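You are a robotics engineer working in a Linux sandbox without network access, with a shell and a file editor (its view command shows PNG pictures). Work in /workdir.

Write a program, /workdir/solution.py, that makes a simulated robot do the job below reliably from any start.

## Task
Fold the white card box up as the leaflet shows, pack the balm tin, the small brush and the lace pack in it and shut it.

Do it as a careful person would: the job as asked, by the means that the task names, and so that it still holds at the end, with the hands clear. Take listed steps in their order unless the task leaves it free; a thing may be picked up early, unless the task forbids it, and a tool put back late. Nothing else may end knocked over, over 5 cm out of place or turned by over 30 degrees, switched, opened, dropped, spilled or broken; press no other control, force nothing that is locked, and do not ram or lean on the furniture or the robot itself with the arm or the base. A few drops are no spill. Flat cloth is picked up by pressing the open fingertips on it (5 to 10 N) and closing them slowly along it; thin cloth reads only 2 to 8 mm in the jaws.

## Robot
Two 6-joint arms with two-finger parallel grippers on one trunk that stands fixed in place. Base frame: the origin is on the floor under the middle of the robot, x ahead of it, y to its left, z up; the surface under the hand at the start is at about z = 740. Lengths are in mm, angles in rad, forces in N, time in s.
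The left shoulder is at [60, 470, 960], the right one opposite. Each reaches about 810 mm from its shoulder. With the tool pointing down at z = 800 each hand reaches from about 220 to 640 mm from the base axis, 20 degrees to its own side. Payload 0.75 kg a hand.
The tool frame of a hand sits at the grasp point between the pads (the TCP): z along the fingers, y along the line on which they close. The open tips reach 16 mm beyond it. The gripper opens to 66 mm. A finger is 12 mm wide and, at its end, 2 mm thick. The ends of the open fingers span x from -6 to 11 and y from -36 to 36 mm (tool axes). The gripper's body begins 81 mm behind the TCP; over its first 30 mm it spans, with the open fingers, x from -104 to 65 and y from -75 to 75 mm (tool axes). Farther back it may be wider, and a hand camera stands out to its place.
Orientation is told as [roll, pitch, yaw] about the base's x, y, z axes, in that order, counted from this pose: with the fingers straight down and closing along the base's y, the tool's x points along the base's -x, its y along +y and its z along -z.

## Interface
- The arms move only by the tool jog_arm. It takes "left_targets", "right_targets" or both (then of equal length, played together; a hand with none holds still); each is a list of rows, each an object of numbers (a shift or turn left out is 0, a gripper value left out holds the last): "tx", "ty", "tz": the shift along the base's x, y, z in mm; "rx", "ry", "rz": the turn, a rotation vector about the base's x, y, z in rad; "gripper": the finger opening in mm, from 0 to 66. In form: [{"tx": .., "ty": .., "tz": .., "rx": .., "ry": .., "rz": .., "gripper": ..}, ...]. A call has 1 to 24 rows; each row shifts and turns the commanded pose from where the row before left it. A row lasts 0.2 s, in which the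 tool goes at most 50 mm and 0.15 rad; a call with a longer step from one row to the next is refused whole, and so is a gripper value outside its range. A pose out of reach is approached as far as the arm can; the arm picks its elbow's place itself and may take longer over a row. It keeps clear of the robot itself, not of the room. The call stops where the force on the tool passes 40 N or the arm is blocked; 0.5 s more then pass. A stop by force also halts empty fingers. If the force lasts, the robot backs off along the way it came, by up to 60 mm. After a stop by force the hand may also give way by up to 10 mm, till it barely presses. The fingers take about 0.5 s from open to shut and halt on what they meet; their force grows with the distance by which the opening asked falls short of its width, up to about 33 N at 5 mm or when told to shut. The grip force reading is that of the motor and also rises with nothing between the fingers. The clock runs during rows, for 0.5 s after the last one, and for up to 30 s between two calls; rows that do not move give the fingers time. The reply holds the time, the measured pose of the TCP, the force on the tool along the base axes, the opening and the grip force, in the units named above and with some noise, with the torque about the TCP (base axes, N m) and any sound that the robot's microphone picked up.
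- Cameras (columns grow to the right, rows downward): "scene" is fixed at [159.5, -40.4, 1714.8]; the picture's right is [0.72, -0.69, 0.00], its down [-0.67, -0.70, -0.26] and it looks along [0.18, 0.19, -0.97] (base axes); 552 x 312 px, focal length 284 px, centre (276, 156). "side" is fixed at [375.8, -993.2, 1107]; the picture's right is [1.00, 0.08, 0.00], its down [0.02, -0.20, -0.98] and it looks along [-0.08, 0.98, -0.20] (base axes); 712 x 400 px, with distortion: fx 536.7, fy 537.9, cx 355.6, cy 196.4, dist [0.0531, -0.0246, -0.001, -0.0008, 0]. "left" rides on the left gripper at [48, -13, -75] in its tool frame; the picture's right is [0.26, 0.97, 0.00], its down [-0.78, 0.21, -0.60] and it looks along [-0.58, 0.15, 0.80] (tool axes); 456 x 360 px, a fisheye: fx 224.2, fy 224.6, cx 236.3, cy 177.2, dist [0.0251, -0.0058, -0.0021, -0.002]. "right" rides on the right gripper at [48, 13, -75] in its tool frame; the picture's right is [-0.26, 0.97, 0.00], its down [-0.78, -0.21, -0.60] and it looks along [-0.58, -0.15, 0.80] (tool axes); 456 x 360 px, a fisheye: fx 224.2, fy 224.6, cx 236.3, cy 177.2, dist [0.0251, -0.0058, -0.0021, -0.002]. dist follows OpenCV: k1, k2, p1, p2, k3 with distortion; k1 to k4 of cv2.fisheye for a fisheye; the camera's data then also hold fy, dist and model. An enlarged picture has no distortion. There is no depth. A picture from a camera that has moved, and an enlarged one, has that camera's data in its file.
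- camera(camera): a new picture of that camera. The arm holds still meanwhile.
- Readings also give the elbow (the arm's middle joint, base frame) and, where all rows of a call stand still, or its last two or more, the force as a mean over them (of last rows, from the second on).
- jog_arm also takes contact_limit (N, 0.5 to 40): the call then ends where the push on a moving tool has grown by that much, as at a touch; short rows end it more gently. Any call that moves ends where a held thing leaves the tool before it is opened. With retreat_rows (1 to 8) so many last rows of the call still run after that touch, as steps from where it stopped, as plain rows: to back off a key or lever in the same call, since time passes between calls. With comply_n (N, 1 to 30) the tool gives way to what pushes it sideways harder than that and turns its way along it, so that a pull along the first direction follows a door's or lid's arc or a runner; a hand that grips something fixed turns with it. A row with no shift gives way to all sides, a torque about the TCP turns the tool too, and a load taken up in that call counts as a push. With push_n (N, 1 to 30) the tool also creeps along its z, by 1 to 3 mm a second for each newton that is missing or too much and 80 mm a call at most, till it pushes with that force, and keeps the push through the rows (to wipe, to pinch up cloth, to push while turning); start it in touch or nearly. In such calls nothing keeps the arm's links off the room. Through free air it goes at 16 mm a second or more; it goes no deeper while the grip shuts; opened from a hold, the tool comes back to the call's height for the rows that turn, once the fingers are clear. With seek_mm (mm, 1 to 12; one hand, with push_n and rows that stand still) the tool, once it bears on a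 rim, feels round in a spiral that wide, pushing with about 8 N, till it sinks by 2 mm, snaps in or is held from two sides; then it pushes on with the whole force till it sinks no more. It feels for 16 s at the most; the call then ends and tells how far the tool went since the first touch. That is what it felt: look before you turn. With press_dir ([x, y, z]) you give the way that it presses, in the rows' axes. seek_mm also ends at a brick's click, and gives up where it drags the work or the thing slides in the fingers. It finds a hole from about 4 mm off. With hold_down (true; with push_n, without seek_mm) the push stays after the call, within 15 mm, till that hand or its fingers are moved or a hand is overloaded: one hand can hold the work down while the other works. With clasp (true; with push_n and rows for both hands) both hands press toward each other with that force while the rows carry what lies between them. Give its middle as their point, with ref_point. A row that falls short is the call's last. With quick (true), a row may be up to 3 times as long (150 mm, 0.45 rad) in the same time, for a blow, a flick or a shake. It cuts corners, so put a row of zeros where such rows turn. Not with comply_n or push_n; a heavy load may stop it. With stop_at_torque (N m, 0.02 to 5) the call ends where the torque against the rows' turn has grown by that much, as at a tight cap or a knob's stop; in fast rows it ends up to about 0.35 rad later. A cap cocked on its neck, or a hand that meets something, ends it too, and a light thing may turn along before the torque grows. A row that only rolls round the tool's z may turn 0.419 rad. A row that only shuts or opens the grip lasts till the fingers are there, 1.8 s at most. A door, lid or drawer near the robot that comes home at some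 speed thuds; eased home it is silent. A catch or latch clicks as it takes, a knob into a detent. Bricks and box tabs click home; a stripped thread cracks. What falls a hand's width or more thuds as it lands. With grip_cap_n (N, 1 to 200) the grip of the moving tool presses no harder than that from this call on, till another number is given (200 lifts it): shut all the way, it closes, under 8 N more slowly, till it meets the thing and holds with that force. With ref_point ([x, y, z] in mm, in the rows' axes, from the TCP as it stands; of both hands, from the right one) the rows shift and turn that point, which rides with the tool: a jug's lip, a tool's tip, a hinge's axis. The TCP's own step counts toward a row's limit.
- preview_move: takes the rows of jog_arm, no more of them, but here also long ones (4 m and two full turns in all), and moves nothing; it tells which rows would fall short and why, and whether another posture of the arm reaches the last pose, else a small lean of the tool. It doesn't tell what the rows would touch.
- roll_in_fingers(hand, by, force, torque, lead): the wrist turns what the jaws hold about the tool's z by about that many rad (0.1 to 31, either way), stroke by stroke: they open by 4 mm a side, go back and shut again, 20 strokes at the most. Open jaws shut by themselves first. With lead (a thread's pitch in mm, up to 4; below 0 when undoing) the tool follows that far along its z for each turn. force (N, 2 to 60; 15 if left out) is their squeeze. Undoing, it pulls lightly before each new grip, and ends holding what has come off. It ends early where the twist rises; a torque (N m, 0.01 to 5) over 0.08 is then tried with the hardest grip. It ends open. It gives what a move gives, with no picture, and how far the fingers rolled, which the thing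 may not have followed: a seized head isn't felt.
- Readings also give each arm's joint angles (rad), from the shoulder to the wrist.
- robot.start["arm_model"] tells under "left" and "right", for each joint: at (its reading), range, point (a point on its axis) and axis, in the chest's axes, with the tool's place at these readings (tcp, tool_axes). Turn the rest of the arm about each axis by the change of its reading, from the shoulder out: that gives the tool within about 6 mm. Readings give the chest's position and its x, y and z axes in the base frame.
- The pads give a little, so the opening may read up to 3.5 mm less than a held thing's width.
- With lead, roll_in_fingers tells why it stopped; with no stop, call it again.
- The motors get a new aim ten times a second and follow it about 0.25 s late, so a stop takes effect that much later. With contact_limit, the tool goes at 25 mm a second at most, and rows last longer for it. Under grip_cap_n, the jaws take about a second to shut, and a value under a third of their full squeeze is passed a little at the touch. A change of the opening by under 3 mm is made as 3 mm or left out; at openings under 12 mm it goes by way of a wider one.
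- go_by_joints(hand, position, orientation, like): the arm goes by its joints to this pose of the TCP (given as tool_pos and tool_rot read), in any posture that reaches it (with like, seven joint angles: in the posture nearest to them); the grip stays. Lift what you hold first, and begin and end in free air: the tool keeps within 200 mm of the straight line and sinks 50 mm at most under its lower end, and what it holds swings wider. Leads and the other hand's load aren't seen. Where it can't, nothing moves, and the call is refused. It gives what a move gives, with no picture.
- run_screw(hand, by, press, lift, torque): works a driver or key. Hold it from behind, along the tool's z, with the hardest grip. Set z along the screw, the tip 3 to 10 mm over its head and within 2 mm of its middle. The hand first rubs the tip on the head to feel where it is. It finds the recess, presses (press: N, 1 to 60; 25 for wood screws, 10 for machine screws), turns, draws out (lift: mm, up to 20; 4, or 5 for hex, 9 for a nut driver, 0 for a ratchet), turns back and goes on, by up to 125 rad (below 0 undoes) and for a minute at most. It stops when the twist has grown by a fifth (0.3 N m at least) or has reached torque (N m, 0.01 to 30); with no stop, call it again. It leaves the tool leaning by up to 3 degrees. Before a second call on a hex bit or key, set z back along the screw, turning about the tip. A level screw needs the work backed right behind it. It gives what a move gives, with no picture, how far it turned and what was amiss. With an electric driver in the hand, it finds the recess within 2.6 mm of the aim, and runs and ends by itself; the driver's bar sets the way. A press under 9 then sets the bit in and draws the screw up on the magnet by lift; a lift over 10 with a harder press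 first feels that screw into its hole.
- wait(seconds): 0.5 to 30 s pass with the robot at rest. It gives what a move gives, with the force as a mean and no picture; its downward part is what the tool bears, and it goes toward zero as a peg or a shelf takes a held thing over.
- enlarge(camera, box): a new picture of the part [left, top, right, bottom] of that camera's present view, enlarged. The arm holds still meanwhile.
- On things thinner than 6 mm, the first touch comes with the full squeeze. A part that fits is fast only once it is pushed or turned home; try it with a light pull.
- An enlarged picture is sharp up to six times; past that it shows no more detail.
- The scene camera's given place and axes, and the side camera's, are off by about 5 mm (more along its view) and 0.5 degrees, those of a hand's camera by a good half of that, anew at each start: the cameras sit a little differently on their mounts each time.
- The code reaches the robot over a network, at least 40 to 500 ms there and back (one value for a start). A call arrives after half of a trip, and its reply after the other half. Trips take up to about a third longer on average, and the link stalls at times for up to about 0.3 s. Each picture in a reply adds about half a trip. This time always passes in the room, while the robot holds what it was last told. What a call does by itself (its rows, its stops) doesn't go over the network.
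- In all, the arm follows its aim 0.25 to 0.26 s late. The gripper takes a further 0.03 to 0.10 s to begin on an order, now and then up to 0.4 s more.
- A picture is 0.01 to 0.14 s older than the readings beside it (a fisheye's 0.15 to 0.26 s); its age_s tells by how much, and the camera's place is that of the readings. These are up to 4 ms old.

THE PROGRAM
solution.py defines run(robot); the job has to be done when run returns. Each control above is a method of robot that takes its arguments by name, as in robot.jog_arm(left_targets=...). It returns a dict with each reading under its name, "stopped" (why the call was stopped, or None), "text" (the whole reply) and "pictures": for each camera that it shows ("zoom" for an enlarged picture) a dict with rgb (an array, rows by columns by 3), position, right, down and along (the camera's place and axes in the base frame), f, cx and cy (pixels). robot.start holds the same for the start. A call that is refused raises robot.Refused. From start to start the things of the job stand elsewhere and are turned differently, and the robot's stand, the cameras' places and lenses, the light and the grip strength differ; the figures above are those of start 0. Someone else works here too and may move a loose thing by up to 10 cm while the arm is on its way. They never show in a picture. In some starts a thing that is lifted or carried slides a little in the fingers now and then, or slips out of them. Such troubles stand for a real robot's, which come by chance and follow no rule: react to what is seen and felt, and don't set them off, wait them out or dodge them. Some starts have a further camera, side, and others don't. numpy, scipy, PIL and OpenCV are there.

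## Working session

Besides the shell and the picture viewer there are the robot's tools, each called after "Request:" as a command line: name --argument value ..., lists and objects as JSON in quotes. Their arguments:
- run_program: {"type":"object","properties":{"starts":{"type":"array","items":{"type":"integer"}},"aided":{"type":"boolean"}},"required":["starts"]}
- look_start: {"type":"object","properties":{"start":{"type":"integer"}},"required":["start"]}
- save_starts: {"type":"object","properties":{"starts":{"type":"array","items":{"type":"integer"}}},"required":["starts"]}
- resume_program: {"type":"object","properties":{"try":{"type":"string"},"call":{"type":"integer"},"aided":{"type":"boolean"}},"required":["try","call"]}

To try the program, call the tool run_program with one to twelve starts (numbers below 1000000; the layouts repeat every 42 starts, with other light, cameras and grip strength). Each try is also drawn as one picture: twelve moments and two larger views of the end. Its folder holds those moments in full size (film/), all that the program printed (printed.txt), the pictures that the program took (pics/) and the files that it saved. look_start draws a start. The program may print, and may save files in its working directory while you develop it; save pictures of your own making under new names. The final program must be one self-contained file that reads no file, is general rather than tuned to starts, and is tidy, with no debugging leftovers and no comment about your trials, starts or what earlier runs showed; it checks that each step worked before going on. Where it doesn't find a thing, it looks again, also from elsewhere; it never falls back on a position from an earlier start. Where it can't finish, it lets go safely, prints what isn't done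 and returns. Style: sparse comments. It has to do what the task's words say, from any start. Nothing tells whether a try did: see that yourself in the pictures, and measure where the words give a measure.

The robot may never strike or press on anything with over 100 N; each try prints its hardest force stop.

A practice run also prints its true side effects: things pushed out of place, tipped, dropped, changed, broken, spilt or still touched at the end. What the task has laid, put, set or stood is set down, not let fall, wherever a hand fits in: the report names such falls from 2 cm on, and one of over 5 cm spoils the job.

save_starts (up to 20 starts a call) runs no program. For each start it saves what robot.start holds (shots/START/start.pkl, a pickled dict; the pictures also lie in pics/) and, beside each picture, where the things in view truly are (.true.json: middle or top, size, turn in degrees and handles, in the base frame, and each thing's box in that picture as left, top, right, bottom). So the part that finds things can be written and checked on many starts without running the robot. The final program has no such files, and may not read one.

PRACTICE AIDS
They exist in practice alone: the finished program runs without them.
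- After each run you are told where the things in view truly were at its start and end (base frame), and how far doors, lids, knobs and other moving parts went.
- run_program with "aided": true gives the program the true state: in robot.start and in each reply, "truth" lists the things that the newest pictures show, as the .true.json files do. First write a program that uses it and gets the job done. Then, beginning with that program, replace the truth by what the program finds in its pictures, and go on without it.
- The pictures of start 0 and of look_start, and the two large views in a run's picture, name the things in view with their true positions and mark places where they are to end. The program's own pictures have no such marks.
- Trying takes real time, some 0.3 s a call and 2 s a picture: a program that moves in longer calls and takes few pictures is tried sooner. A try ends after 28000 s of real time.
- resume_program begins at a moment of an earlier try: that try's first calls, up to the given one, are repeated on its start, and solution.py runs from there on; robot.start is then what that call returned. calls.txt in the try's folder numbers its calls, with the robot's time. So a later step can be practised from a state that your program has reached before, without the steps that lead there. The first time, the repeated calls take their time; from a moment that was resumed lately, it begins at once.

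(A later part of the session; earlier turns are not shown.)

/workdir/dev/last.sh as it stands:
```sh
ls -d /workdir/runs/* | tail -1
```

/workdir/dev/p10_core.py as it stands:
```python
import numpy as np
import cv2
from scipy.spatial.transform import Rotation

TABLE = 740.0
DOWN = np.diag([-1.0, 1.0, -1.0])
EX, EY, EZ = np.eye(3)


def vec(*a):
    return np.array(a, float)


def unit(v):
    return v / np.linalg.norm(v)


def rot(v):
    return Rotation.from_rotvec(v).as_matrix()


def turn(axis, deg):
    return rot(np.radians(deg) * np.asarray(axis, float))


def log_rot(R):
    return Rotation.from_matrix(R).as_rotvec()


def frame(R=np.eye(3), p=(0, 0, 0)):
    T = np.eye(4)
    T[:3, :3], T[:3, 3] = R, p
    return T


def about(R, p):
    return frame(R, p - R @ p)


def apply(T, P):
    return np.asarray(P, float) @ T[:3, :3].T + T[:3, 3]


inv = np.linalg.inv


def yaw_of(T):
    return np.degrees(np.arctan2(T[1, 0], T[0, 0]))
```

Request:
resume_program --try "030_start2" --call 778 --aided true

```text
start 2: the program ran to its end; ended at 922 s after 67 calls; force stops 2, the hardest at 40 N; side effects: none; picture: runs/032_start2/film.png
truly, at the start (base frame, mm): white card box middle [346.0, 146.0, 741.0], turned -12.0 degrees; balm tin middle [515.0, -39.0, 750.0], turned 98.0 degrees; white card box inside top [346.0, 147.0, 743.0], turned -12.0 degrees; small brush middle [373.0, -131.0, 750.0], turned 59.0 degrees; lace pack middle [507.0, -147.0, 749.0], turned -116.0 degrees; white card box right side middle [459.0, 121.0, 741.0], turned to 0.0 degrees (shut 90.0, open 0.0); white card box back wall middle [367.0, 240.0, 741.0], turned to -0.0 degrees (shut 90.0, open 0.0); white card box right back ear middle [480.0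, 214.0, 741.0], turned to 0.0 degrees (shut 90.0, open 0.0); white card box front wall middle [325.0, 52.0, 741.0], turned to -0.0 degrees (shut 90.0, open 0.0); white card box right front ear middle [438.0, 25.0, 741.0], turned to -0.0 degrees (shut 90.0, open 0.0); white card box wall top middle [319.0, 24.0, 741.0], turned to -0.0 degrees (shut 90.0, open 0.0); white card box left side middle [233.0, 171.0, 741.0], turned to 0.0 degrees (shut 90.0, open 0.0); white card box left back ear middle [253.0, 264.0, 741.0], turned to 0.0 degrees (shut 90.0, open 0.0); white card box lid middle [386.0, 329.0, 741.0], turned to -0.0 degrees (shut 90.0, open 0.0); white card box inner wall middle [313.0, -2.0, 741.0], turned to -0.0 degrees (shut 90.0, open 0.0); white card box right lid wing middle [490.0, 309.0, 741.0], turned to 0.0 degrees (shut 90.0, open 0.0)
truly, at the end (base frame, mm): white card box middle [351.0, 107.0, 741.0], turned -4.0 degrees; balm tin middle [515.0, -39.0, 750.0], turned 98.0 degrees; white card box inside top [351.0, 108.0, 743.0], turned -4.0 degrees; small brush middle [373.0, -131.0, 750.0], turned 59.0 degrees; lace pack middle [507.0, -147.0, 749.0], turned -116.0 degrees; white card box inner wall middle [346.0, 14.0, 806.0], turned to 68.5 degrees (shut 90.0, open 0.0); white card box wall top middle [345.0, 3.0, 783.0], turned to 1.2 degrees (shut 90.0, open 0.0); white card box front wall middle [346.0, 20.0, 761.0], turned to 52.5 degrees (shut 90.0, open 0.0); white card box back wall middle [357.0, 203.0, 742.0], turned to 0.0 degrees (shut 90.0, open 0.0); white card box right back ear middle [426.0, 175.0, 771.0], turned to 80.2 degrees (shut 90.0, open 0.0); white card box left front ear middle [277.0, 37.0, 772.0], turned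 to 77.5 degrees (shut 90.0, open 0.0); white card box left back ear middle [285.0, 184.0, 772.0], turned to 78.7 degrees (shut 90.0, open 0.0); white card box right front ear middle [415.0, 29.0, 772.0], turned to 80.2 degrees (shut 90.0, open 0.0); white card box lid middle [363.0, 293.0, 742.0], turned to -0.0 degrees (shut 90.0, open 0.0); white card box left side middle [254.0, 113.0, 766.0], turned to 76.7 degrees (shut 90.0, open 0.0); white card box right side middle [448.0, 100.0, 766.0], turned to 77.1 degrees (shut 90.0, open 0.0)
truly, parts that move: white card box right side turns from 90 (shut) to 0 (open) degrees: 0 at the start, 0 to 83.3 on the way, 77.1 at the end; white card box back wall turns from 90 (shut) to 0 (open) degrees: -0 at the start, -0 to 0.2 on the way, 0 at the end; white card box right back ear turns from 90 (shut) to 0 (open) degrees: 0 at the start, 0 to 80.4 on the way, 80.2 at the end; white card box front wall turns from 90 (shut) to 0 (open) degrees: -0 at the start, -0.1 to 92.4 on the way, 52.5 at the end; white card box right front ear turns from 90 (shut) to 0 (open) degrees: -0 at the start, -0 to 99.5 on the way, 80.2 at the end; white card box wall top turns from 90 (shut) to 0 (open) degrees: -0 at the start, -0.4 to 13.4 on the way, 1.2 at the end; white card box left side turns from 90 (shut) to 0 (open) degrees: 0 at the start, 0 to 83.3 on the way, 76.7 at the end; white card box left back ear turns from 90 (shut) to 0 (open) degrees: 0 at the start, 0 to 78.9 on the way, 78.7 at the end
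```

```bash
cd /workdir/dev; cut -c1-150 $(sh last.sh)/out.txt
```

```text
#3 call 781 look R inner=18 sideR=77 fearR=79 bearR=80 sideL=76 fearL=74 bearL=79 347 101 741 -4 0 fit 108 105 [ 0.   2.  -5.3] [ 1.1 -1.6 -0.5]
#9 under [-103.8   -0.1    2.7] w0.0 g22 Fz5 | front=-0 inner=16 sideR=77 fearR=79 bearR=80 sideL=76 fearL=74 bearL=79 | 348 101 741 -4 0
#11 raised [-101.9    2.2    9. ] w0.0 g22 Fz-2 | front=-0 inner=23 | 351 103 741 -3 0
#13 raised [-73.6   1.8  48.1] w0.0 g22 Fz-6 | front=12 top=13 inner=46 | 351 103 741 -3 0
#15 raised [-60.8   6.3  63.4] w0.0 g23 Fz-6 | front=22 | 351 102 741 -4 0
#17 raised [-42.    7.9  83.7] w0.0 g23 Fz-3 | front=48 top=7 inner=32 | 350 101 742 -4 0
#19 raised [-23.5   7.5  86.3] w0.0 g24 Fz2 | front=54 top=10 inner=41 sideL=75 fearL=77 | 350 101 741 -4 0
#22 call 800 look R front=19 inner=24 sideR=77 fearR=79 bearR=80 sideL=75 fearL=75 bearL=79 350 101 741 -4 0 fit 98 90 [ 0.6  2.4 -5.2] [ 1.3 -1.7 -0.
MARK raised call 800
#28 under [-84.5  -1.1  33.8] w0.0 g22 Fz4 | front=14 top=5 inner=36 | 351 101 741 -4 0
#30 raised [-64.1  -0.9  51.9] w3.7 g0 Fz3 | front=24 top=10 inner=46 | 351 101 741 -4 0
#32 raised [-49.8  -0.8  63.9] w17.5 g0 Fz3 | front=44 inner=42 | 351 101 741 -4 0
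#34 raised [-34.6  -0.5  69.4] w30.8 g0 Fz1 | front=60 sideL=73 fearL=78 | 351 101 741 -4 0
#36 raised [-18.8  -0.2  70. ] w44.2 g0 Fz2 | front=76 inner=39 sideR=75 fearR=85 fearL=85 | 351 101 741 -4 0
#38 raised [-5.9  0.1 66. ] w57.7 g0 Fz2 | front=90 top=7 fearR=91 fearL=93 | 351 101 741 -4 0
#40 over 65 [-1.1  0.4 60.2] w58.0 g1 Fz6 | front=90 top=10 inner=47 fearR=94 fearL=96 | 351 101 741 -4 0
#42 over 77 [ 2.8  0.3 54.8] w58.2 g2 Fz8 | front=91 top=12 inner=55 fearR=96 fearL=98 | 351 101 741 -4 0
#44 over 89 [ 5.3  0.1 51.1] w58.2 g1 Fz12 | front=92 inner=61 fearR=98 sideL=75 fearL=101 | 351 101 741 -4 0
#46 over 101 [ 6.2  0.5 49.4] w57.7 g0 Fz18 | front=92 inner=67 sideR=77 | 351 101 741 -4 0
#48 over 113 [11.3  1.3 47.9] w47.4 g0 Fz25 | front=92 inner=75 fearR=99 sideL=78 fearL=103 | 351 101 741 -4 0
#49 STOP stopped in row 2 (right hand): the force on the tool passed its limit at 40 N (the reading
#50 over 125 [16.3  1.9 48.4] w37.3 g0 Fz3 | front=92 top=13 inner=78 sideR=79 | 351 101 741 -4 0
#52 over 137 [16.7  2.2 48.1] w33.4 g7 Fz14 | front=92 top=11 inner=83 sideL=80 fearL=100 | 352 102 741 -4 0
#56 over 149 [16.4  2.1 46.7] w32.0 g16 Fz26 | front=92 top=8 inner=91 | 354 105 741 -4 0
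#57 STOP stopped in row 2 (right hand): the force on the tool passed its limit at 40 N (the reading
#58 over 161 [15.3  1.9 45.7] w40.5 g0 Fz1 | front=91 inner=94 sideR=81 fearR=95 fearL=95 | 354 105 741 -4 0
#60 over 173 [ 7.8  2.  45.5] w17.2 g9 Fz18 | front=90 top=5 inner=109 fearR=91 sideL=82 fearL=90 | 355 109 741 -4 0
#62 squeezed [ 5.5  1.7 45.5] w12.4 g29 Fz19 | front=90 inner=120 sideR=83 | 355 110 741 -4 0
#64 let go [ 0.1  1.9 33.1] w65.5 g0 Fz8 | front=91 top=9 inner=112 | 355 111 741 -4 0
#67 call 845 look R front=52 inner=68 sideR=77 fearR=80 bearR=80 sideL=77 fearL=78 bearL=79 351 107 741 -4 0 fit 68 65 [ 2.3  0.5 -7.5] [ 0.2 -3.5  0.
MARK rolled call 845
```

```bash
cd /workdir; ls; ls dev; ls runs | tail -5; cat dev/mk.sh; wc -l dev/*.py
```

```text
dev
geo.py
pics
runs
shots
solution.py
start0
base0.py
d1.py
d2.py
d3.py
d_col.py
d_grip.py
d_lay.py
d_sys.py
e1.py
e10.py
e11.py
e12.py
e13.py
e14.py
e15.py
e16.py
e17.py
e18.py
e19.py
e2.py
e20.py
e21.py
e22.py
e23.py
e24.py
e3.py
e4.py
e5.py
e6.py
e7.py
e8.py
e9.py
last.sh
mk.sh
mk0.sh
mont.py
p10_core.py
p15_kin.py
p20_blank.py
p30_view.py
p40_arm.py
p70_fold.py
p72_front.py
pl.py
plot.py
rect.py
show.py
t_bot0.py
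t_dev.py
t_fit0.py
028_start2
029_start2
030_start2
031_start2
032_start2
cd /workdir/dev; cat p10_core.py p15_kin.py p20_blank.py p30_view.py p40_arm.py p70_fold.py p72_front.py t_fit0.py t_dev.py $1 > ../solution.py
   40 dev/base0.py
   14 dev/d1.py
   16 dev/d2.py
    8 dev/d3.py
    9 dev/d_col.py
   22 dev/d_grip.py
   25 dev/d_lay.py
   14 dev/d_sys.py
   18 dev/e1.py
   17 dev/e10.py
   22 dev/e11.py
    7 dev/e12.py
    5 dev/e13.py
   10 dev/e14.py
   10 dev/e15.py
    6 dev/e16.py
    8 dev/e17.py
    9 dev/e18.py
    9 dev/e19.py
   16 dev/e2.py
   25 dev/e20.py
   15 dev/e21.py
   12 dev/e22.py
   13 dev/e23.py
    5 dev/e24.py
   19 dev/e3.py
   12 dev/e4.py
   19 dev/e5.py
   29 dev/e6.py
   25 dev/e7.py
   26 dev/e8.py
    8 dev/e9.py
   13 dev/mont.py
   50 dev/p10_core.py
   44 dev/p15_kin.py
  102 dev/p20_blank.py
   51 dev/p30_view.py
  147 dev/p40_arm.py
  135 dev/p70_fold.py
   60 dev/p72_front.py
   11 dev/pl.py
    8 dev/plot.py
   20 dev/rect.py
    8 dev/show.py
  167 dev/t_bot0.py
   49 dev/t_dev.py
   77 dev/t_fit0.py
 1435 total
```

```bash
cd /workdir/dev; cat p10_core.py p15_kin.py p20_blank.py p30_view.py
```

```text
import numpy as np
import cv2
from scipy.spatial.transform import Rotation

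TABLE = 740.0
DOWN = np.diag([-1.0, 1.0, -1.0])
EX, EY, EZ = np.eye(3)


def vec(*a):
    return np.array(a, float)


def unit(v):
    return v / np.linalg.norm(v)


def rot(v):
    return Rotation.from_rotvec(v).as_matrix()


def turn(axis, deg):
    return rot(np.radians(deg) * np.asarray(axis, float))


def log_rot(R):
    return Rotation.from_matrix(R).as_rotvec()


def frame(R=np.eye(3), p=(0, 0, 0)):
    T = np.eye(4)
    T[:3, :3], T[:3, 3] = R, p
    return T


def about(R, p):
    return frame(R, p - R @ p)


def apply(T, P):
    return np.asarray(P, float) @ T[:3, :3].T + T[:3, 3]


inv = np.linalg.inv


def yaw_of(T):
    return np.degrees(np.arctan2(T[1, 0], T[0, 0]))


SHOULDER = {"left": vec(60, 470, 960), "right": vec(60, -470, 960)}
HANDED = {"left": -1.0, "right": 1.0}
JOINT_LOW = vec(-3.05, -1.81, 0.035, -3.05, -1.83, -3.05)
JOINT_HIGH = vec(3.05, 1.22, 3.10, 3.05, 2.19, 3.05)
UPPER_ARM, FOREARM, WRIST = vec(60, 0, 300), 300.0, 199.7
FLANGE = np.array([[0, 0, 1.0], [0, 1, 0], [-1, 0, 0]])


def chain(hand, q):
    """The tool's frame, with each joint's axis and a point on it."""
    s = HANDED[hand]
    R, p, axes, points = np.eye(3), SHOULDER[hand], [], []
    for axis, angle, link in ((s * EZ, q[0], 0 * EX), (EY, q[1], UPPER_ARM), (EY, q[2] - np.pi / 2, FOREARM * EX),
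                              (s * EX, q[3], 0 * EX), (EY, q[4], WRIST * EX), (s * EX, q[5], 0 * EX)):
        axes.append(R @ axis)
        points.append(p)
        R = R @ rot(axis * angle)
        p = p + R @ link
    return frame(R @ FLANGE, p), np.array(axes), np.array(points)


def jacobian(hand, q):
    T, axes, points = chain(hand, q)
    return np.vstack([np.cross(axes, T[:3, 3] - points).T, axes.T])


def joints_for(hand, T, near=None):
    """Elbow-up joint angles for a tool frame (None if out of reach), continuous with near if given."""
    s, upper = HANDED[hand], np.linalg.norm(UPPER_ARM)
    w = T[:3, 3] - WRIST * T[:3, 2] - SHOULDER[hand]
    d = np.linalg.norm(w)
    if not 60 < d < upper + FOREARM:
        return None
    lean = np.arctan2(np.hypot(w[0], w[1]), w[2]) - np.arccos((upper ** 2 + d * d - FOREARM ** 2) / (2 * upper * d))
    bend = np.pi - np.arccos((upper ** 2 + FOREARM ** 2 - d * d) / (2 * upper * FOREARM))
    kink = np.arctan2(UPPER_ARM[0], UPPER_ARM[2])
    q = vec(s * np.arctan2(w[1], w[0]), lean - kink, bend + kink, 0, 0, 0)
    M = (rot(s * q[0] * EZ) @ rot((q[1] + q[2] - np.pi / 2) * EY)).T @ T[:3, :3] @ FLANGE.T
    q[3:] = s * np.arctan2(M[1, 0], -M[2, 0]), np.arccos(np.clip(M[0, 0], -1, 1)), s * np.arctan2(M[0, 1], M[0, 2])
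    if near is not None:
        q[3::2] += 2 * np.pi * np.round((near[3::2] - q[3::2]) / (2 * np.pi))
    return q


# The blank in its own frame: origin in the middle of the floor panel, lid toward +y, z up.
HALF = 1.5


def mirrored(half):
    return half + [(-x, y) for x, y in half[::-1]]


def blank_panels():
    """name: (parent, point on the crease, crease axis, outline)"""
    panels = {
        "floor": (None, (0, 0), (1, 0), mirrored([(91.5, -71.5), (91.5, 71.5)])),
        "front": ("floor", (0, -71.5), (-1, 0), mirrored([(93.5, -120.5), (93.5, -71.5)])),
        "top": ("front", (0, -120.5), (-1, 0), mirrored([(89.5, -127.4), (89.5, -120.5)])),
        "inner": ("top", (0, -127.4), (-1, 0), mirrored(
            [(33, -175), (35, -177.7), (66.3, -177.7), (68.3, -175), (86.5, -175), (89.5, -127.4)])),
        "back": ("floor", (0, 71.5), (1, 0), mirrored([(92, 71.5), (92, 120.6)])),
        "lid": ("back", (0, 120.6), (1, 0), mirrored([(87.2, 120.6), (87.2, 253.6)])),
        "flap": ("lid", (0, 253.6), (1, 0), mirrored([(81.5, 253.6), (71, 294)])),
    }
    for tag, s in (("R", 1), ("L", -1)):
        def side(pts):
            return [(s * x, y) for x, y in pts[::s]]
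        panels["side" + tag] = ("floor", (91.5 * s, 0), (0, -s),
                                side([(91.5, -68.2), (141, -68.2), (141, 68.2), (91.5, 68.2)]))
        panels["fear" + tag] = ("side" + tag, (0, -68.2), (-1, 0),
                                side([(95.3, -127.7), (129, -127.7), (139, -108), (139, -68.2), (95.3, -68.2)]))
        panels["bear" + tag] = ("side" + tag, (0, 68.2), (1, 0),
                                side([(95.3, 68.2), (139, 68.2), (139, 105.5), (129.5, 124), (95.3, 124)]))
        panels["wing" + tag] = ("lid", (87.2 * s, 0), (0, -s),
                                side([(87.2, 127), (96, 128.7), (103.8, 133.7), (111.4, 142), (121.3, 156.7),
                                      (128.5, 172.4), (128.5, 231.2), (87.2, 246.6)]))
    return panels


PANELS = blank_panels()
NAMES = list(PANELS)
INDEX = {n: i for i, n in enumerate(NAMES)}
SLOTS = [[(s * x, y) for x, y in [(32, -67.3), (32, -62.8), (68.8, -62.8), (68.8, -67.3)][::s]] for s in (1, -1)]


def panel_frames(angles):
    """Flat blank coordinates to the box frame, for each panel."""
    out = {}
    for name, (parent, point, axis, _) in PANELS.items():
        out[name] = np.eye(4) if parent is None else \
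            out[parent] @ about(turn((*axis, 0), angles.get(name, 0.0)), vec(*point, 0))
    return out


def carried_by(name):
    kids = [n for n in NAMES if PANELS[n][0] == name]
    return [INDEX[name]] + [i for k in kids for i in carried_by(k)]


def label_map():
    labels = np.full((1000, 600), 255, np.uint8)
    for i, outline in enumerate([PANELS[n][3] for n in NAMES]):
        cv2.fillPoly(labels, [np.round((np.array(outline) + (150, 190)) * 32).astype(np.int32)], i, shift=4)
    return labels


LABELS = label_map()


def label_at(xy):
    ij = np.round((np.nan_to_num(xy[..., :2]) + (150, 190)).clip(-1, 600) * 2).astype(int)
    return LABELS[ij[..., 1].clip(0, 999), ij[..., 0].clip(0, 599)]


def edge_samples(step=3.5):
    """Points along the panels' edges: place, outward normal, panel, and the neighbour across a crease (or 255)."""
    rows = []
    for i, outline in [(INDEX[n], PANELS[n][3]) for n in NAMES] + [(0, s) for s in SLOTS]:
        pts = np.array(outline, float)
        for a, b in zip(pts, np.roll(pts, -1, 0)):
            length = np.linalg.norm(b - a)
            t = (b - a) / length
            count = int(round(length / step))
            for k in range(count):
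                p, n = a + (k + 0.5) / count * (b - a), vec(t[1], -t[0])
                beyond = int(label_at(p + 1.1 * n))
                rows.append((*p, 0, *n, 0, i, 255 if beyond == i else beyond))
    rows = np.array(rows)
    return rows[:, :3], rows[:, 3:6], rows[:, 6].astype(int), rows[:, 7].astype(int)


EDGE_AT, EDGE_OUT, EDGE_PANEL, EDGE_NEXT = edge_samples()


def first_hit(frames, eye, points):
    """Along each ray from eye through a point: the share of that way to each panel (inf where it misses)."""
    out = np.full((len(NAMES), len(points)), np.inf)
    for i, name in enumerate(NAMES):
        back = inv(frames[name])
        e, d = apply(back, eye), (points - eye) @ back[:3, :3].T
        t = (np.sign(e[2]) * HALF - e[2]) / np.where(abs(d[:, 2]) < 1e-9, 1e-9, d[:, 2])
        hit = (t > 0) & (label_at(e + t[:, None] * d) == i)
        out[i, hit] = t[hit]
    return out


class View:
    """A picture with its camera."""

    def __init__(self, pic):
        self.rgb = np.asarray(pic["rgb"])
        self.h, self.w = self.rgb.shape[:2]
        axes = Rotation.from_matrix(np.array([pic["right"], pic["down"], pic["along"]], float).T).as_matrix()
        self.pose = frame(axes, pic["position"])
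        self.focal = vec(pic["f"], pic.get("fy", pic["f"]))
        self.centre = vec(pic["cx"], pic["cy"]) - 0.5
        self.dist = np.asarray(pic["dist"], float) if pic.get("model") == "fisheye" else None

    def pixel(self, P):
        """Camera coordinates to pixels."""
        if self.dist is None:
            return P[..., :2] / np.maximum(P[..., 2:], 1.0) * self.focal + self.centre
        r = np.maximum(np.hypot(P[..., 0], P[..., 1]), 1e-9)
        a = np.arctan2(r, P[..., 2]).clip(0, 1.4)
        bent = a * np.polyval([*self.dist[::-1], 1], a * a)
        return P[..., :2] * (bent / r)[..., None] * self.focal + self.centre

    def project(self, P):
        return self.pixel(apply(inv(self.pose), P))

    def ray(self, uv):
        """Pixels to directions in camera coordinates."""
        m = (np.asarray(uv, float) - self.centre) / self.focal
        if self.dist is None:
            return np.concatenate([m, np.ones_like(m[..., :1])], -1)
        bent = np.maximum(np.linalg.norm(m, axis=-1), 1e-9)
        a = bent
        for _ in range(5):
            a = bent / np.polyval([*self.dist[::-1], 1], a * a)
        return np.concatenate([m * (np.sin(a) / bent)[..., None], np.cos(a)[..., None]], -1)

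    def on_plane(self, uv, z):
        d = self.ray(uv) @ self.pose[:3, :3].T
        return self.pose[:3, 3] + d * ((z - self.pose[2, 3]) / d[..., 2:])

    def inside(self, uv, margin=2):
        ok = (uv >= margin).all(-1) & (uv[..., 0] < self.w - 1 - margin) & (uv[..., 1] < self.h - 1 - margin)
        if self.dist is not None:
            ok &= np.linalg.norm(uv - self.centre, axis=-1) < 236 - margin
        return ok


def sample(image, uv):
    return cv2.remap(image, uv[..., 0].astype(np.float32), uv[..., 1].astype(np.float32), cv2.INTER_LINEAR,
                     borderMode=cv2.BORDER_REPLICATE)
```

```bash
cd /workdir/dev; cat p40_arm.py p70_fold.py
```

```text
TIP = 16.0


def stance(K, at, lean=0.0, pitch=0.0, side=0.0):
    """Fingertip frame, closing along K's x and leaning toward it; the point side mm along the jaws is put at at."""
    R = turn(EY, lean) @ turn(EX, pitch) @ turn(EZ, -90) @ DOWN
    return K @ frame(R, vec(*at) - side * R[:, 1])


def flipped(T, flip=True):
    return T @ frame(turn(EZ, 180)) if flip else T


def between(A, B, share):
    R = rot(share * log_rot(B[:3, :3] @ A[:3, :3].T)) @ A[:3, :3]
    return frame(R, A[:3, 3] + share * (B[:3, 3] - A[:3, 3]))


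def gap(A, B):
    return np.linalg.norm(B[:3, 3] - A[:3, 3]), np.degrees(np.linalg.norm(log_rot(B[:3, :3] @ A[:3, :3].T)))


class Arm:
    """One arm. Its poses are frames midway between the fingertips, with the readings' errors taken out."""

    def __init__(self, robot, hand):
        self.robot, self.hand = robot, hand
        self.shift, self.twist, self.mount = np.zeros(3), np.eye(3), np.zeros(3)
        self.note(robot.start)

    def note(self, reply):
        def get(key):
            return np.array(reply[f"{self.hand}_{key}"], float)
        self.read = frame(Rotation.from_euler("xyz", get("tool_rot")).as_matrix() @ DOWN, get("tool_pos"))
        self.joints = get("joint angles")[[0, 1, 3, 4, 5, 6]]
        self.force, self.torque = get("ft_force"), get("wrist_torque")
        self.width, self.squeeze = float(get("width")), float(get("grasp_force"))

    @property
    def pose(self):
        return frame(p=self.shift) @ self.read @ frame(p=TIP * EZ) @ frame(self.twist)

    def raw(self, T):
        return frame(p=-self.shift) @ T @ frame(self.twist.T) @ frame(p=-TIP * EZ)

    def solve(self, T, near=None):
        return joints_for(self.hand, self.raw(T), near)

    def send(self, rows, **options):
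        for i in range(0, len(rows), 24):
            reply = self.robot.jog_arm(**{self.hand + "_targets": rows[i:i + 24]}, **options)
            self.note(reply)
            if reply["stopped"]:
                return False
        return True

    def play(self, poses, grips=None, start=None, step=40.0, swing=7.5, **options):
        """Through these poses in one go, counted from start (else from where the hand is)."""
        A, rows = self.pose if start is None else start, []
        for i, B in enumerate(poses):
            far, angle = gap(A, B)
            count = int(max(far / step, angle / swing)) + 1
            stops = [self.raw(between(A, B, k / count)) for k in range(count + 1)]
            for P, Q in zip(stops, stops[1:]):
                move = [*(Q[:3, 3] - P[:3, 3]), *log_rot(Q[:3, :3] @ P[:3, :3].T)]
                rows.append(dict(zip(("tx", "ty", "tz", "rx", "ry", "rz"), map(float, move))))
                if grips is not None and grips[i] is not None:
                    rows[-1]["gripper"] = float(np.clip(grips[i], 0, 66))
            A = B
        return self.send(rows, **options)

    def go(self, T, grip=None, within=1.5, tries=4, **options):
        """To a pose in free air, correcting till it is there."""
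        for _ in range(tries):
            if not self.play([T], [grip], **options):
                return False
            far, angle = gap(self.pose, T)
            if far < within and angle < within / 2:
                break
        return gap(self.pose, T)[0] < max(8, within)

    def nudge(self, by, grip=None, **options):
        return self.play([frame(p=by) @ self.pose], [grip], **options)

    def grip(self, width, cap=200):
        return self.send([{"gripper": float(width)}], grip_cap_n=cap)

    def tipped(self, T, span=580.0):
        """T, leant toward the shoulder about its fingertips as far as the reach asks for."""
        out = T[:3, 3] - SHOULDER[self.hand]
        axis = unit(np.cross(out, EZ))
        for angle in range(0, 50, 2):
            leant = about(turn(axis, angle), T[:3, 3]) @ T
            if np.linalg.norm(apply(leant, -(WRIST + TIP) * EZ) - SHOULDER[self.hand]) < span:
                break
        return leant

    def strain(self, poses):
        """How awkward a run of poses is for the joints; inf if it can't be done."""
        q, worst, way = None, 0.0, 0.0
        for T in poses:
            last, q = q, self.solve(T, q)
            if q is None:
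                return np.inf
            room = min((q - JOINT_LOW).min(), (JOINT_HIGH - q).min())
            if room < 0.03 or q[2] > 2.95:
                return np.inf
            worst = max(worst, 0.35 - room, 0.4 - q[4])
            way += 0 if last is None else abs(q - last).max()
        return 10 * worst + 0.3 * way

    def travel(self, T, grip=None, height=TABLE + 130):
        """Up, across by the joints' way, and down to T."""
        A = self.pose
        height = max(height, T[2, 3])
        poses = [frame(p=max(0, height - A[2, 3]) * EZ) @ A]
        top = frame(p=(height - T[2, 3]) * EZ) @ T
        start, end = self.solve(poses[0], self.joints), self.solve(top)
        if start is not None and end is not None:
            count = int(abs(end - start).max() / 0.35) + 1
            for k in range(1, count):
                R = chain(self.hand, start + (end - start) * k / count)[0][:3, :3] @ self.twist
                poses.append(frame(R, between(poses[0], top, k / count)[:3, 3]))
        return self.play(poses + [top], [None] + [grip] * len(poses)) and self.go(T, grip, 4)

    def press(self, force, most=50.0):
        """Down in small steps till the reading has that force."""
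        while self.force[2] < force and most > 0:
            step = float(np.clip((force - self.force[2]) / 4, 1.0, 3.5))
            most -= step
            if not self.send([{"tz": -step}]):
                return False
        return self.force[2] >= force

    def slide(self, T, force):
        """Along the table to T, keeping up the press."""
        for _ in range(int(gap(self.pose, T)[0] / 25 + gap(self.pose, T)[1] / 8) + 4):
            far, angle = gap(self.pose, T)
            if far < 3 and angle < 1.5:
                break
            B = between(self.pose, T, 1 / max(1, far / 25, angle / 8))
            B[2, 3] = self.pose[2, 3] + np.clip((self.force[2] - force) / 4, -2, 3)
            if not self.play([B], step=9, swing=3):
                return False
        return True


# name: where along the crease the fingers work, heading toward the parent, width of the panel
CREASES = {"sideL": ((-91.5, 0), 0, 49.5), "sideR": ((91.5, 0), 180, 49.5), "inner": ((0, -123.5), 90, 51.5),
           "front": ((0, -71.5), 90, 53.0), "flap": ((0, 253.6), -90, 40.4),
           "wingL": ((-87.2, 200), 0, 41.3), "wingR": ((87.2, 200), 180, 41.3)}


def on_panel(reach, angle):
    return vec(-reach * np.cos(np.radians(angle)), 0, reach * np.sin(np.radians(angle)))


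class Folder:
    def __init__(self, arm, box):
        self.arm, self.box = arm, box

    def crease_frame(self, name):
        at, heading, _ = CREASES[name]
        return self.box.pose @ frame(turn(EZ, heading), (*at, 0))

    def angle(self, name):
        return self.box.angles[name] + (self.box.angles["top"] if name == "inner" else 0)

    def plan_hand(self, name, lean):
        """Which way round the hand works at a crease, and the pitch that keeps the wrist from lying straight."""
        K, best = self.crease_frame(name), (np.inf, False, 0)
        for flip in (False, True):
            view = (inv(self.box.pose) @ flipped(stance(K, (0, 0, 0)), flip))
            away = view[:2, 0] @ unit(vec(0, 60) - view[:2, 3])
            for pitch in (0, -0.5, 0.5):
                poses = [flipped(stance(K, (0, 0, 10), a, a * pitch), flip) for a in np.linspace(0, lean, 5)]
                best = min(best, (self.arm.strain(poses) + 0.5 * away + abs(pitch), flip, pitch))
        return best[1:]

    def hover(self, name, flip):
        for _ in range(2):
            T = flipped(stance(self.crease_frame(name), (-18, 0, 85)), flip)
            far, angle = gap(self.arm.pose, T)
            if far > 90 or angle > 60:
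                self.arm.travel(T, 66)
            else:
                self.arm.go(T, 66, 5, 2)
            self.box.look(self.arm, name)
            if gap(self.arm.pose, flipped(stance(self.crease_frame(name), (-18, 0, 85)), flip))[0] < 25:
                break

    def pinch(self, name, flip, pitch, goal, most=38.0):
        """One tip pins the parent while the hand tilts and the other finger carries the panel up and over."""
        arm, K, width, angle = self.arm, self.crease_frame(name), CREASES[name][2], self.angle(name)
        pin = min(38.0, 62.0 + on_panel(width, angle)[0], 17 + 3 * angle)
        flat = angle < 9
        lean = -3.6 if flat else 2.0

        def hand(z, a, opening):
            return flipped(stance(K, (pin, 0, z), a, max(a, 0) * pitch, opening / 2), flip)

        def opening_at(a, panel):
            across = np.radians(panel - a)
            reach = width if panel - a < 90 else pin * np.sin(np.radians(a)) / np.sin(across)
            return pin * np.cos(np.radians(a)) + reach * np.cos(across) + 1
        arm.play([hand(on_panel(width, angle)[2] + 30, lean, 66)])
        arm.go(hand(7, lean, 66), within=1.2)
        arm.press(13 if flat else 17)
        trace("pressed", arm, name)
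        planned = 66.0
        if flat:
            arm.grip(0, 10)
            planned = arm.width
            for to in (24, most) if planned > width - 4 else ():
                ease = np.clip((arm.force[2] - 18) / 4, -2, 2)
                arm.play([hand(ease, a, planned) for a in np.linspace(lean, to, 5)[1:]], start=hand(0, lean, planned))
                lean = to
        for _ in range(0 if flat else 20):
            opening, ease = arm.width, np.clip((arm.force[2] - 18) / 4, -2, 2)
            touching = arm.squeeze > 5 or opening < opening_at(lean, max(angle, lean) + 6) - 4
            sliding = opening < opening_at(lean, 55 + lean)
            to = min(most, lean + 7) if touching else lean
            asked = max(opening - 6, opening_at(most, goal))
            expected = opening - 2 if arm.squeeze > 5 and not sliding else asked
            arm.play([hand(ease, to, expected)], [asked], start=hand(0, lean, planned), swing=3.6,
                     grip_cap_n=18 if sliding else 9)
            done = lean == most and arm.width > opening - 1.5
            lean, planned = to, expected
            trace("tilted", arm, name)
            if done:
                break
        trace("peak", arm, name)
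        openings = list(np.arange(arm.width, 66, 5.0)) + [66]
        arm.play([hand(4 + min(k, 4), lean * (1 - 0.7 * k / len(openings)), w) for k, w in enumerate(openings)], openings,
                 start=hand(0, lean, planned))
        arm.play([hand(65, 0, 66)])

    def ear(self, name, goal=160.0):
        """Takes an ear between the jaws from above and rolls it round its crease."""
        arm, box = self.arm, self.box
        s, back = (1 if name[-1] == "R" else -1), (1 if name[0] == "b" else -1)

        def hand(angle, lift=0.0):
            K = box.pose @ frame(turn(EZ, s * back * angle), (s * 91.5, back * 68.2, 0))
            return flipped(stance(K, (0, back * 35, 25 + lift)), flip)
        first, costs = box.angles[name], []
        for flip in (False, True):
            costs.append(arm.strain([hand(a) for a in np.linspace(first, goal, 7)]))
        flip = bool(np.argmin(costs))
        say(name, costs)
        arm.travel(frame(hand(first)[:3, :3], apply(box.pose, (s * 50, 90, 100))), 50)
        arm.go(hand(first, 50), within=3)
        arm.go(hand(first), within=3)
        arm.grip(0, 30)
        trace("gripped", arm, name)
        for a, b in zip(*[np.linspace(first, goal, 5)[k:] for k in (0, 1)]):
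            arm.play([hand(x) for x in np.linspace(a, b, 7)[1:]])
            trace("rolled", arm, name)
        arm.play([hand(x) for x in np.linspace(goal, 88, 11)[1:]])
        arm.play([hand(88), hand(88), hand(88, 60)], [22, 22, 22])
        arm.play([frame(arm.pose[:3, :3], apply(box.pose, (s * 50, 90, 100)))])


def hold(arm, T, grip=0, force=18):
    arm.travel(frame(p=60 * EZ) @ T, grip, TABLE + 110)
    arm.go(frame(p=9 * EZ) @ T, within=4, tries=2)
    return arm.press(force)


def drag(arm, box, goal, far=8, angle=5):
    for _ in range(4):
        off = gap(box.pose, goal)
        if off[0] < far and off[1] < angle:
            break
        T = min((flipped(stance(box.pose, (0, 0, 1.5)), f) for f in (False, True)), key=lambda T: gap(arm.pose, T)[1])
        hold(arm, T, 66, 16)
        more = about(turn(EZ, np.clip(0.5 * (yaw_of(goal) - yaw_of(box.pose)), -3, 3)), goal[:3, 3])
        arm.slide(more @ goal @ inv(box.pose) @ arm.pose, 15)
        arm.nudge(70 * EZ)
        box.look(arm, "drag")
```

```bash
cd /workdir/dev; cat p72_front.py t_dev.py e24.py e23.py; cat show.py pl.py
```

```text
def on_front(front, over, along):
    """A point on the inner wall's outer face, in the front crease's frame."""
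    return (on_panel(49, front) + on_panel(6.9, front + over / 2) + on_panel(along, front + over)
            + on_panel(HALF, front + over - 90))


class Front:
    def __init__(self, arm, helper, box):
        self.arm, self.helper, self.box = arm, helper, box
        self.flip = False

    def hand(self, at, lean, opening=0.0):
        K = self.box.pose @ frame(turn(EZ, 90), (0, -71.5, 0))
        return flipped(stance(K, at, lean, 0, opening / 2), self.flip)

    def pin_floor(self):
        hold(self.helper, flipped(stance(self.box.pose, (0, 25, HALF), 0, -28)), 0, 20)

    def follow(self, steps):
        """Steps of (place of the inner tip, lean, opening)."""
        self.arm.play([self.hand(*step) for step in steps], [step[2] for step in steps], grip_cap_n=30)

    def roll(self):
        arm, hand, A = self.arm, self.hand, self.box.angles
        first, bent = A["front"], A["top"] + A["inner"]
        depth = min(21.0, on_front(first, bent, 47.6)[2] - 3)

        def raising(a):
            over = bent + (max(bent, 50) - bent) * (a - first) / (88 - first)
            at = on_front(a, over, 47.6) + on_panel(-depth, max(90, a + over)) + 6 * np.cos(np.radians(a)) * EX
            return at, -22, np.interp(a, (first + 10, 88), (0, 58)) if depth > 18 else 0
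        at = raising(first)[0]
        arm.go(hand(at - 22 * EX + 8 * EZ, -22), 0, within=3)
        arm.go(hand(at - 11 * EX + 2 * EZ, -22), within=2, tries=2)
        arm.play([hand(at + 3 * EZ, -22)], step=5)
        trace("under", arm, "front")
        last = 88 if depth > 18 else 55
        for a, b in zip(*[np.linspace(first, last, 6)[k:] for k in (0, 1)]):
            self.follow([raising(x) for x in np.linspace(a, b, 4)[1:]])
            trace("raised", arm, "front")
        if depth <= 18:
            arm.play([hand(raising(x)[0] - 10 * EX, -22) for x in (40, 25)] + [hand((-125, 0, 70), -15)])
            return
        for over in range(65, 180, 12):
            steps = []
            for x in (over - 6, over):
                at, lean = on_front(88, x, 47.6 - depth + np.interp(x, (90, 150), (0, 6))), np.interp(x, (90, 150), (-22, 0))
                steps.append((at, lean, np.interp(x, (100, 130), (58, (at[0] + 3) / np.cos(np.radians(lean))))))
            self.follow(steps)
            trace("over %d" % over, arm, "front")
            if over == 137:
                self.helper.nudge(30 * EZ)
                self.helper.nudge(40 * EZ + 80 * self.box.pose[:3, 1])
        arm.grip(0)
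        trace("squeezed", arm, "front")
        arm.grip(66)
        trace("let go", arm, "front")
        arm.nudge(70 * EZ)


import pickle, builtins, atexit, os
np.set_printoptions(precision=1, suppress=True, linewidth=200)
LOG=[]; TRUE={'ang':{n:0.0 for n in NAMES[1:]},'things':{}}; DEV={}
_f=open('out.txt','w')
def say(*a): builtins.print(*a,file=_f,flush=True)
def save(): pickle.dump(LOG,open('log.pkl','wb'))
atexit.register(save)
SHORT={'white card box '+k:v for k,v in {'back wall':'back','lid':'lid','lid flap':'flap','front wall':'front','wall top':'top','inner wall':'inner','left side':'sideL','right side':'sideR','left front ear':'fearL','right front ear':'fearR','left back ear':'bearL','right back ear':'bearR','left lid wing':'wingL','right lid wing':'wingR'}.items()}
class Spy:
    def __init__(s,robot,start,base=0):
        s.r=robot; s.start=robot.start; s.Refused=robot.Refused; DEV.update(spy=s,base=base); s.take('start',{},robot.start)
        DEV['pics']=pickle.load(open(f'/workdir/shots/{start}/start.pkl','rb'))['pictures'] if start is not None else robot.start['pictures']
    def take(s,name,k,rep):
        for t in rep.get('truth') or []:
            TRUE['things'][t['name']]=t
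            if t['name'] in SHORT: TRUE['ang'][SHORT[t['name']]]=t['now']
            if t['name']=='white card box': TRUE['pose']=frame(turn(EZ,t['yaw']),[*t['centre'][:2],741.5]); TRUE['tb']=(*t['centre'],t['yaw'],t['tilt'])
        LOG.append((name,dict({x:y for x,y in rep.items() if x!='text'},kw=k,pictures=rep.get('pictures',{}),true=dict(pose=TRUE.get('pose'),ang=dict(TRUE['ang']),tb=TRUE.get('tb')))))
        if rep.get('text') and any(w in rep['text'] for w in ('click','sound','thud')): say(f'#{len(LOG)-1} TEXT',[l for l in rep['text'].split('\n') if any(w in l for w in ('click','sound','thud'))])
        if rep.get('stopped'): say(f'#{len(LOG)-1} STOP',rep['stopped'][:90])
        return rep
    def __getattr__(s,name): return lambda **k: s.take(name,k,getattr(s.r,name)(**k))
def watch(P,half=55,c='side'):
    v=View(DEV['pics'][c]); u=v.project(np.array(P)); a=v.w/v.h
    x=np.clip(u[0]-half*a,0,v.w-2*half*a); y=np.clip(u[1]-half,0,v.h-2*half)
    return DEV['spy'].enlarge(camera=c,box=[int(t) for t in (x,y,x+2*half*a,y+2*half)])
def trace(tag,arm,name=None):
    if tag in DEV.get('mute',()) or DEV.get('quiet'): return
    watch(arm.pose[:3,3],DEV.get('half',55),DEV.get('cam','side')); B=TRUE['pose']
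    if name in CREASES: B=B@frame(turn(EZ,CREASES[name][1]),(*CREASES[name][0],0))
    T=inv(B)@arm.pose; A=TRUE['ang']; last=DEV.get('last',{})
    ch=' '.join(f'{k}={v:.0f}' for k,v in A.items() if abs(v-last.get(k,0))>1.5 or k==name); DEV['last']={k:(v if abs(v-last.get(k,0))>1.5 else last.get(k,0)) for k,v in A.items()}
    say(f'#{len(LOG)-1}',tag,T[:3,3],'w%.1f g%.0f Fz%.0f'%(arm.width,arm.squeeze,arm.force[2]),'|',ch,'|',*['%.0f'%x for x in TRUE['tb']])
class TrueBox:
    def __init__(s): watch([450,250,760],100); s.sync()
    def sync(s): s.pose=TRUE['pose'].copy(); s.angles=dict(TRUE['ang'])
    def look(s,arm,name=None):
        watch(apply(s.pose,[0,50,20]),80); rep=DEV['spy'].camera(camera=arm.hand); s.sync()
        v=View(rep['pictures'][arm.hand]); T=arm.read
        v0=v.pose.copy(); v.pose=arm.pose@frame(p=-TIP*EZ)@inv(T)@v0
        cam,a,q=fit_view(v,s.pose,s.angles,(),pivot=T[:3,3]); v.pose=v0
        Tt=cam@inv(v.pose)@T@frame(p=TIP*EZ-DEV.get('mount',{}).get(arm.hand,vec(0,0,0))); arm.twist=T[:3,:3].T@Tt[:3,:3]; arm.shift=Tt[:3,3]-apply(T,TIP*EZ)
        if name: say(f'#{len(LOG)-1} call {DEV["base"]+len(LOG)-1} look',name,' '.join(f'{k}={v:.0f}' for k,v in s.angles.items() if abs(v)>2),*['%.0f'%x for x in TRUE['tb']],'fit',q['n'],q['inl'],arm.shift,np.degrees(log_rot(arm.twist)))
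def begin(robot,start,base=0):
    r=Spy(robot,start,base); L,R=Arm(r,'left'),Arm(r,'right'); box=TrueBox()
    for a in (L,R): a.twist=rot(np.radians(TW.get((start,a.hand),[0,0,0])))
    return r,L,R,box
TW={(2,'left'):[0.4,0.4,-4.4],(2,'right'):[1.2,-1.6,-0.8],(9,'left'):[-0.6,1.3,4.2]}
def mark(tag): say('MARK',tag,'call',DEV['base']+len(LOG)-1)
def run(robot):
    r,L,R,box=begin(robot,2,778)
    F=Front(R,L,box); box.look(R,'R')
    F.roll(); box.look(R,'R'); mark('raised')
    F.roll(); box.look(R,'R'); mark('rolled')
def run(robot):
    r,L,R,box=begin(robot,2,683)
    box.look(L,'L'); R.travel(R.tipped(stance(box.pose,(0,-300,100))))
    F=Folder(L,box); DEV['mute']=['pressed','tilted']
    flip,pitch=F.plan_hand('inner',36); say(flip,pitch)
    for k in range(5):
        F.hover('inner',flip)
        if F.angle('inner')>17: break
        F.pinch('inner',flip,pitch,90)
    drag(L,box,frame(turn(EZ,-3),(345,105,741.5)),12,8)
    F=Front(R,L,box); F.pin_floor()
    R.travel(F.hand((-113,0,60),-15),0); box.look(R,'R'); mark('pinned')
    F.roll(); box.look(R,'R'); mark('rolled')
import sys,pickle,cv2,numpy as np,glob
from mont import mont
run=sorted(glob.glob('/workdir/runs/*'))[-1] if sys.argv[1]=='.' else glob.glob('/workdir/runs/'+sys.argv[1]+'*')[0]
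L=pickle.load(open(run+'/log.pkl','rb')); ims=[]
for i in sys.argv[4:]:
    for p in L[int(i)][1]['pictures'].values():
        im=np.ascontiguousarray(p['rgb'][:,:,::-1]); im=np.clip(im*(200/np.percentile(im,97)),0,255).astype(np.uint8); cv2.putText(im,'#'+i,(3,22),0,0.8,(0,255,255),2); ims.append(im)
mont(ims,int(sys.argv[2]),scale=float(sys.argv[3]))
exec(open('p10_core.py').read())
import sys,pickle,glob
run=sorted(glob.glob('/workdir/runs/*'))[-1] if sys.argv[1]=='.' else glob.glob('/workdir/runs/'+sys.argv[1]+'*')[0]
L=pickle.load(open(run+'/log.pkl','rb')); h=sys.argv[2]
f=lambda v,p=0:' '.join(f'{x:.{p}f}' for x in v)
for i in range(int(sys.argv[3]),int(sys.argv[4])+1):
    n,r=L[i]
    if h+'_tool_pos' not in r: continue
    T=frame(Rotation.from_euler('xyz',r[h+'_tool_rot']).as_matrix()@DOWN,r[h+'_tool_pos']); w=r[h+'_width']; B=inv(r['true']['pose']) if r['true']['pose'] is not None else np.eye(4)
    rows=r['kw'].get(h+'_targets',[]); s=[sum(x.get(k,0) for x in rows) for k in ('tx','ty','tz')]
    print(i,'cmd',f(s,1),'| tips',f(apply(B@T,[0,w/2,16]),1),'/',f(apply(B@T,[0,-w/2,16]),1),'| w%.1f g%.0f'%(w,r[h+'_grasp_force']),'F',f(r[h+'_ft_force']),'|',f(r['true']['tb'] or []),(r['stopped'] or '')[:60])
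```

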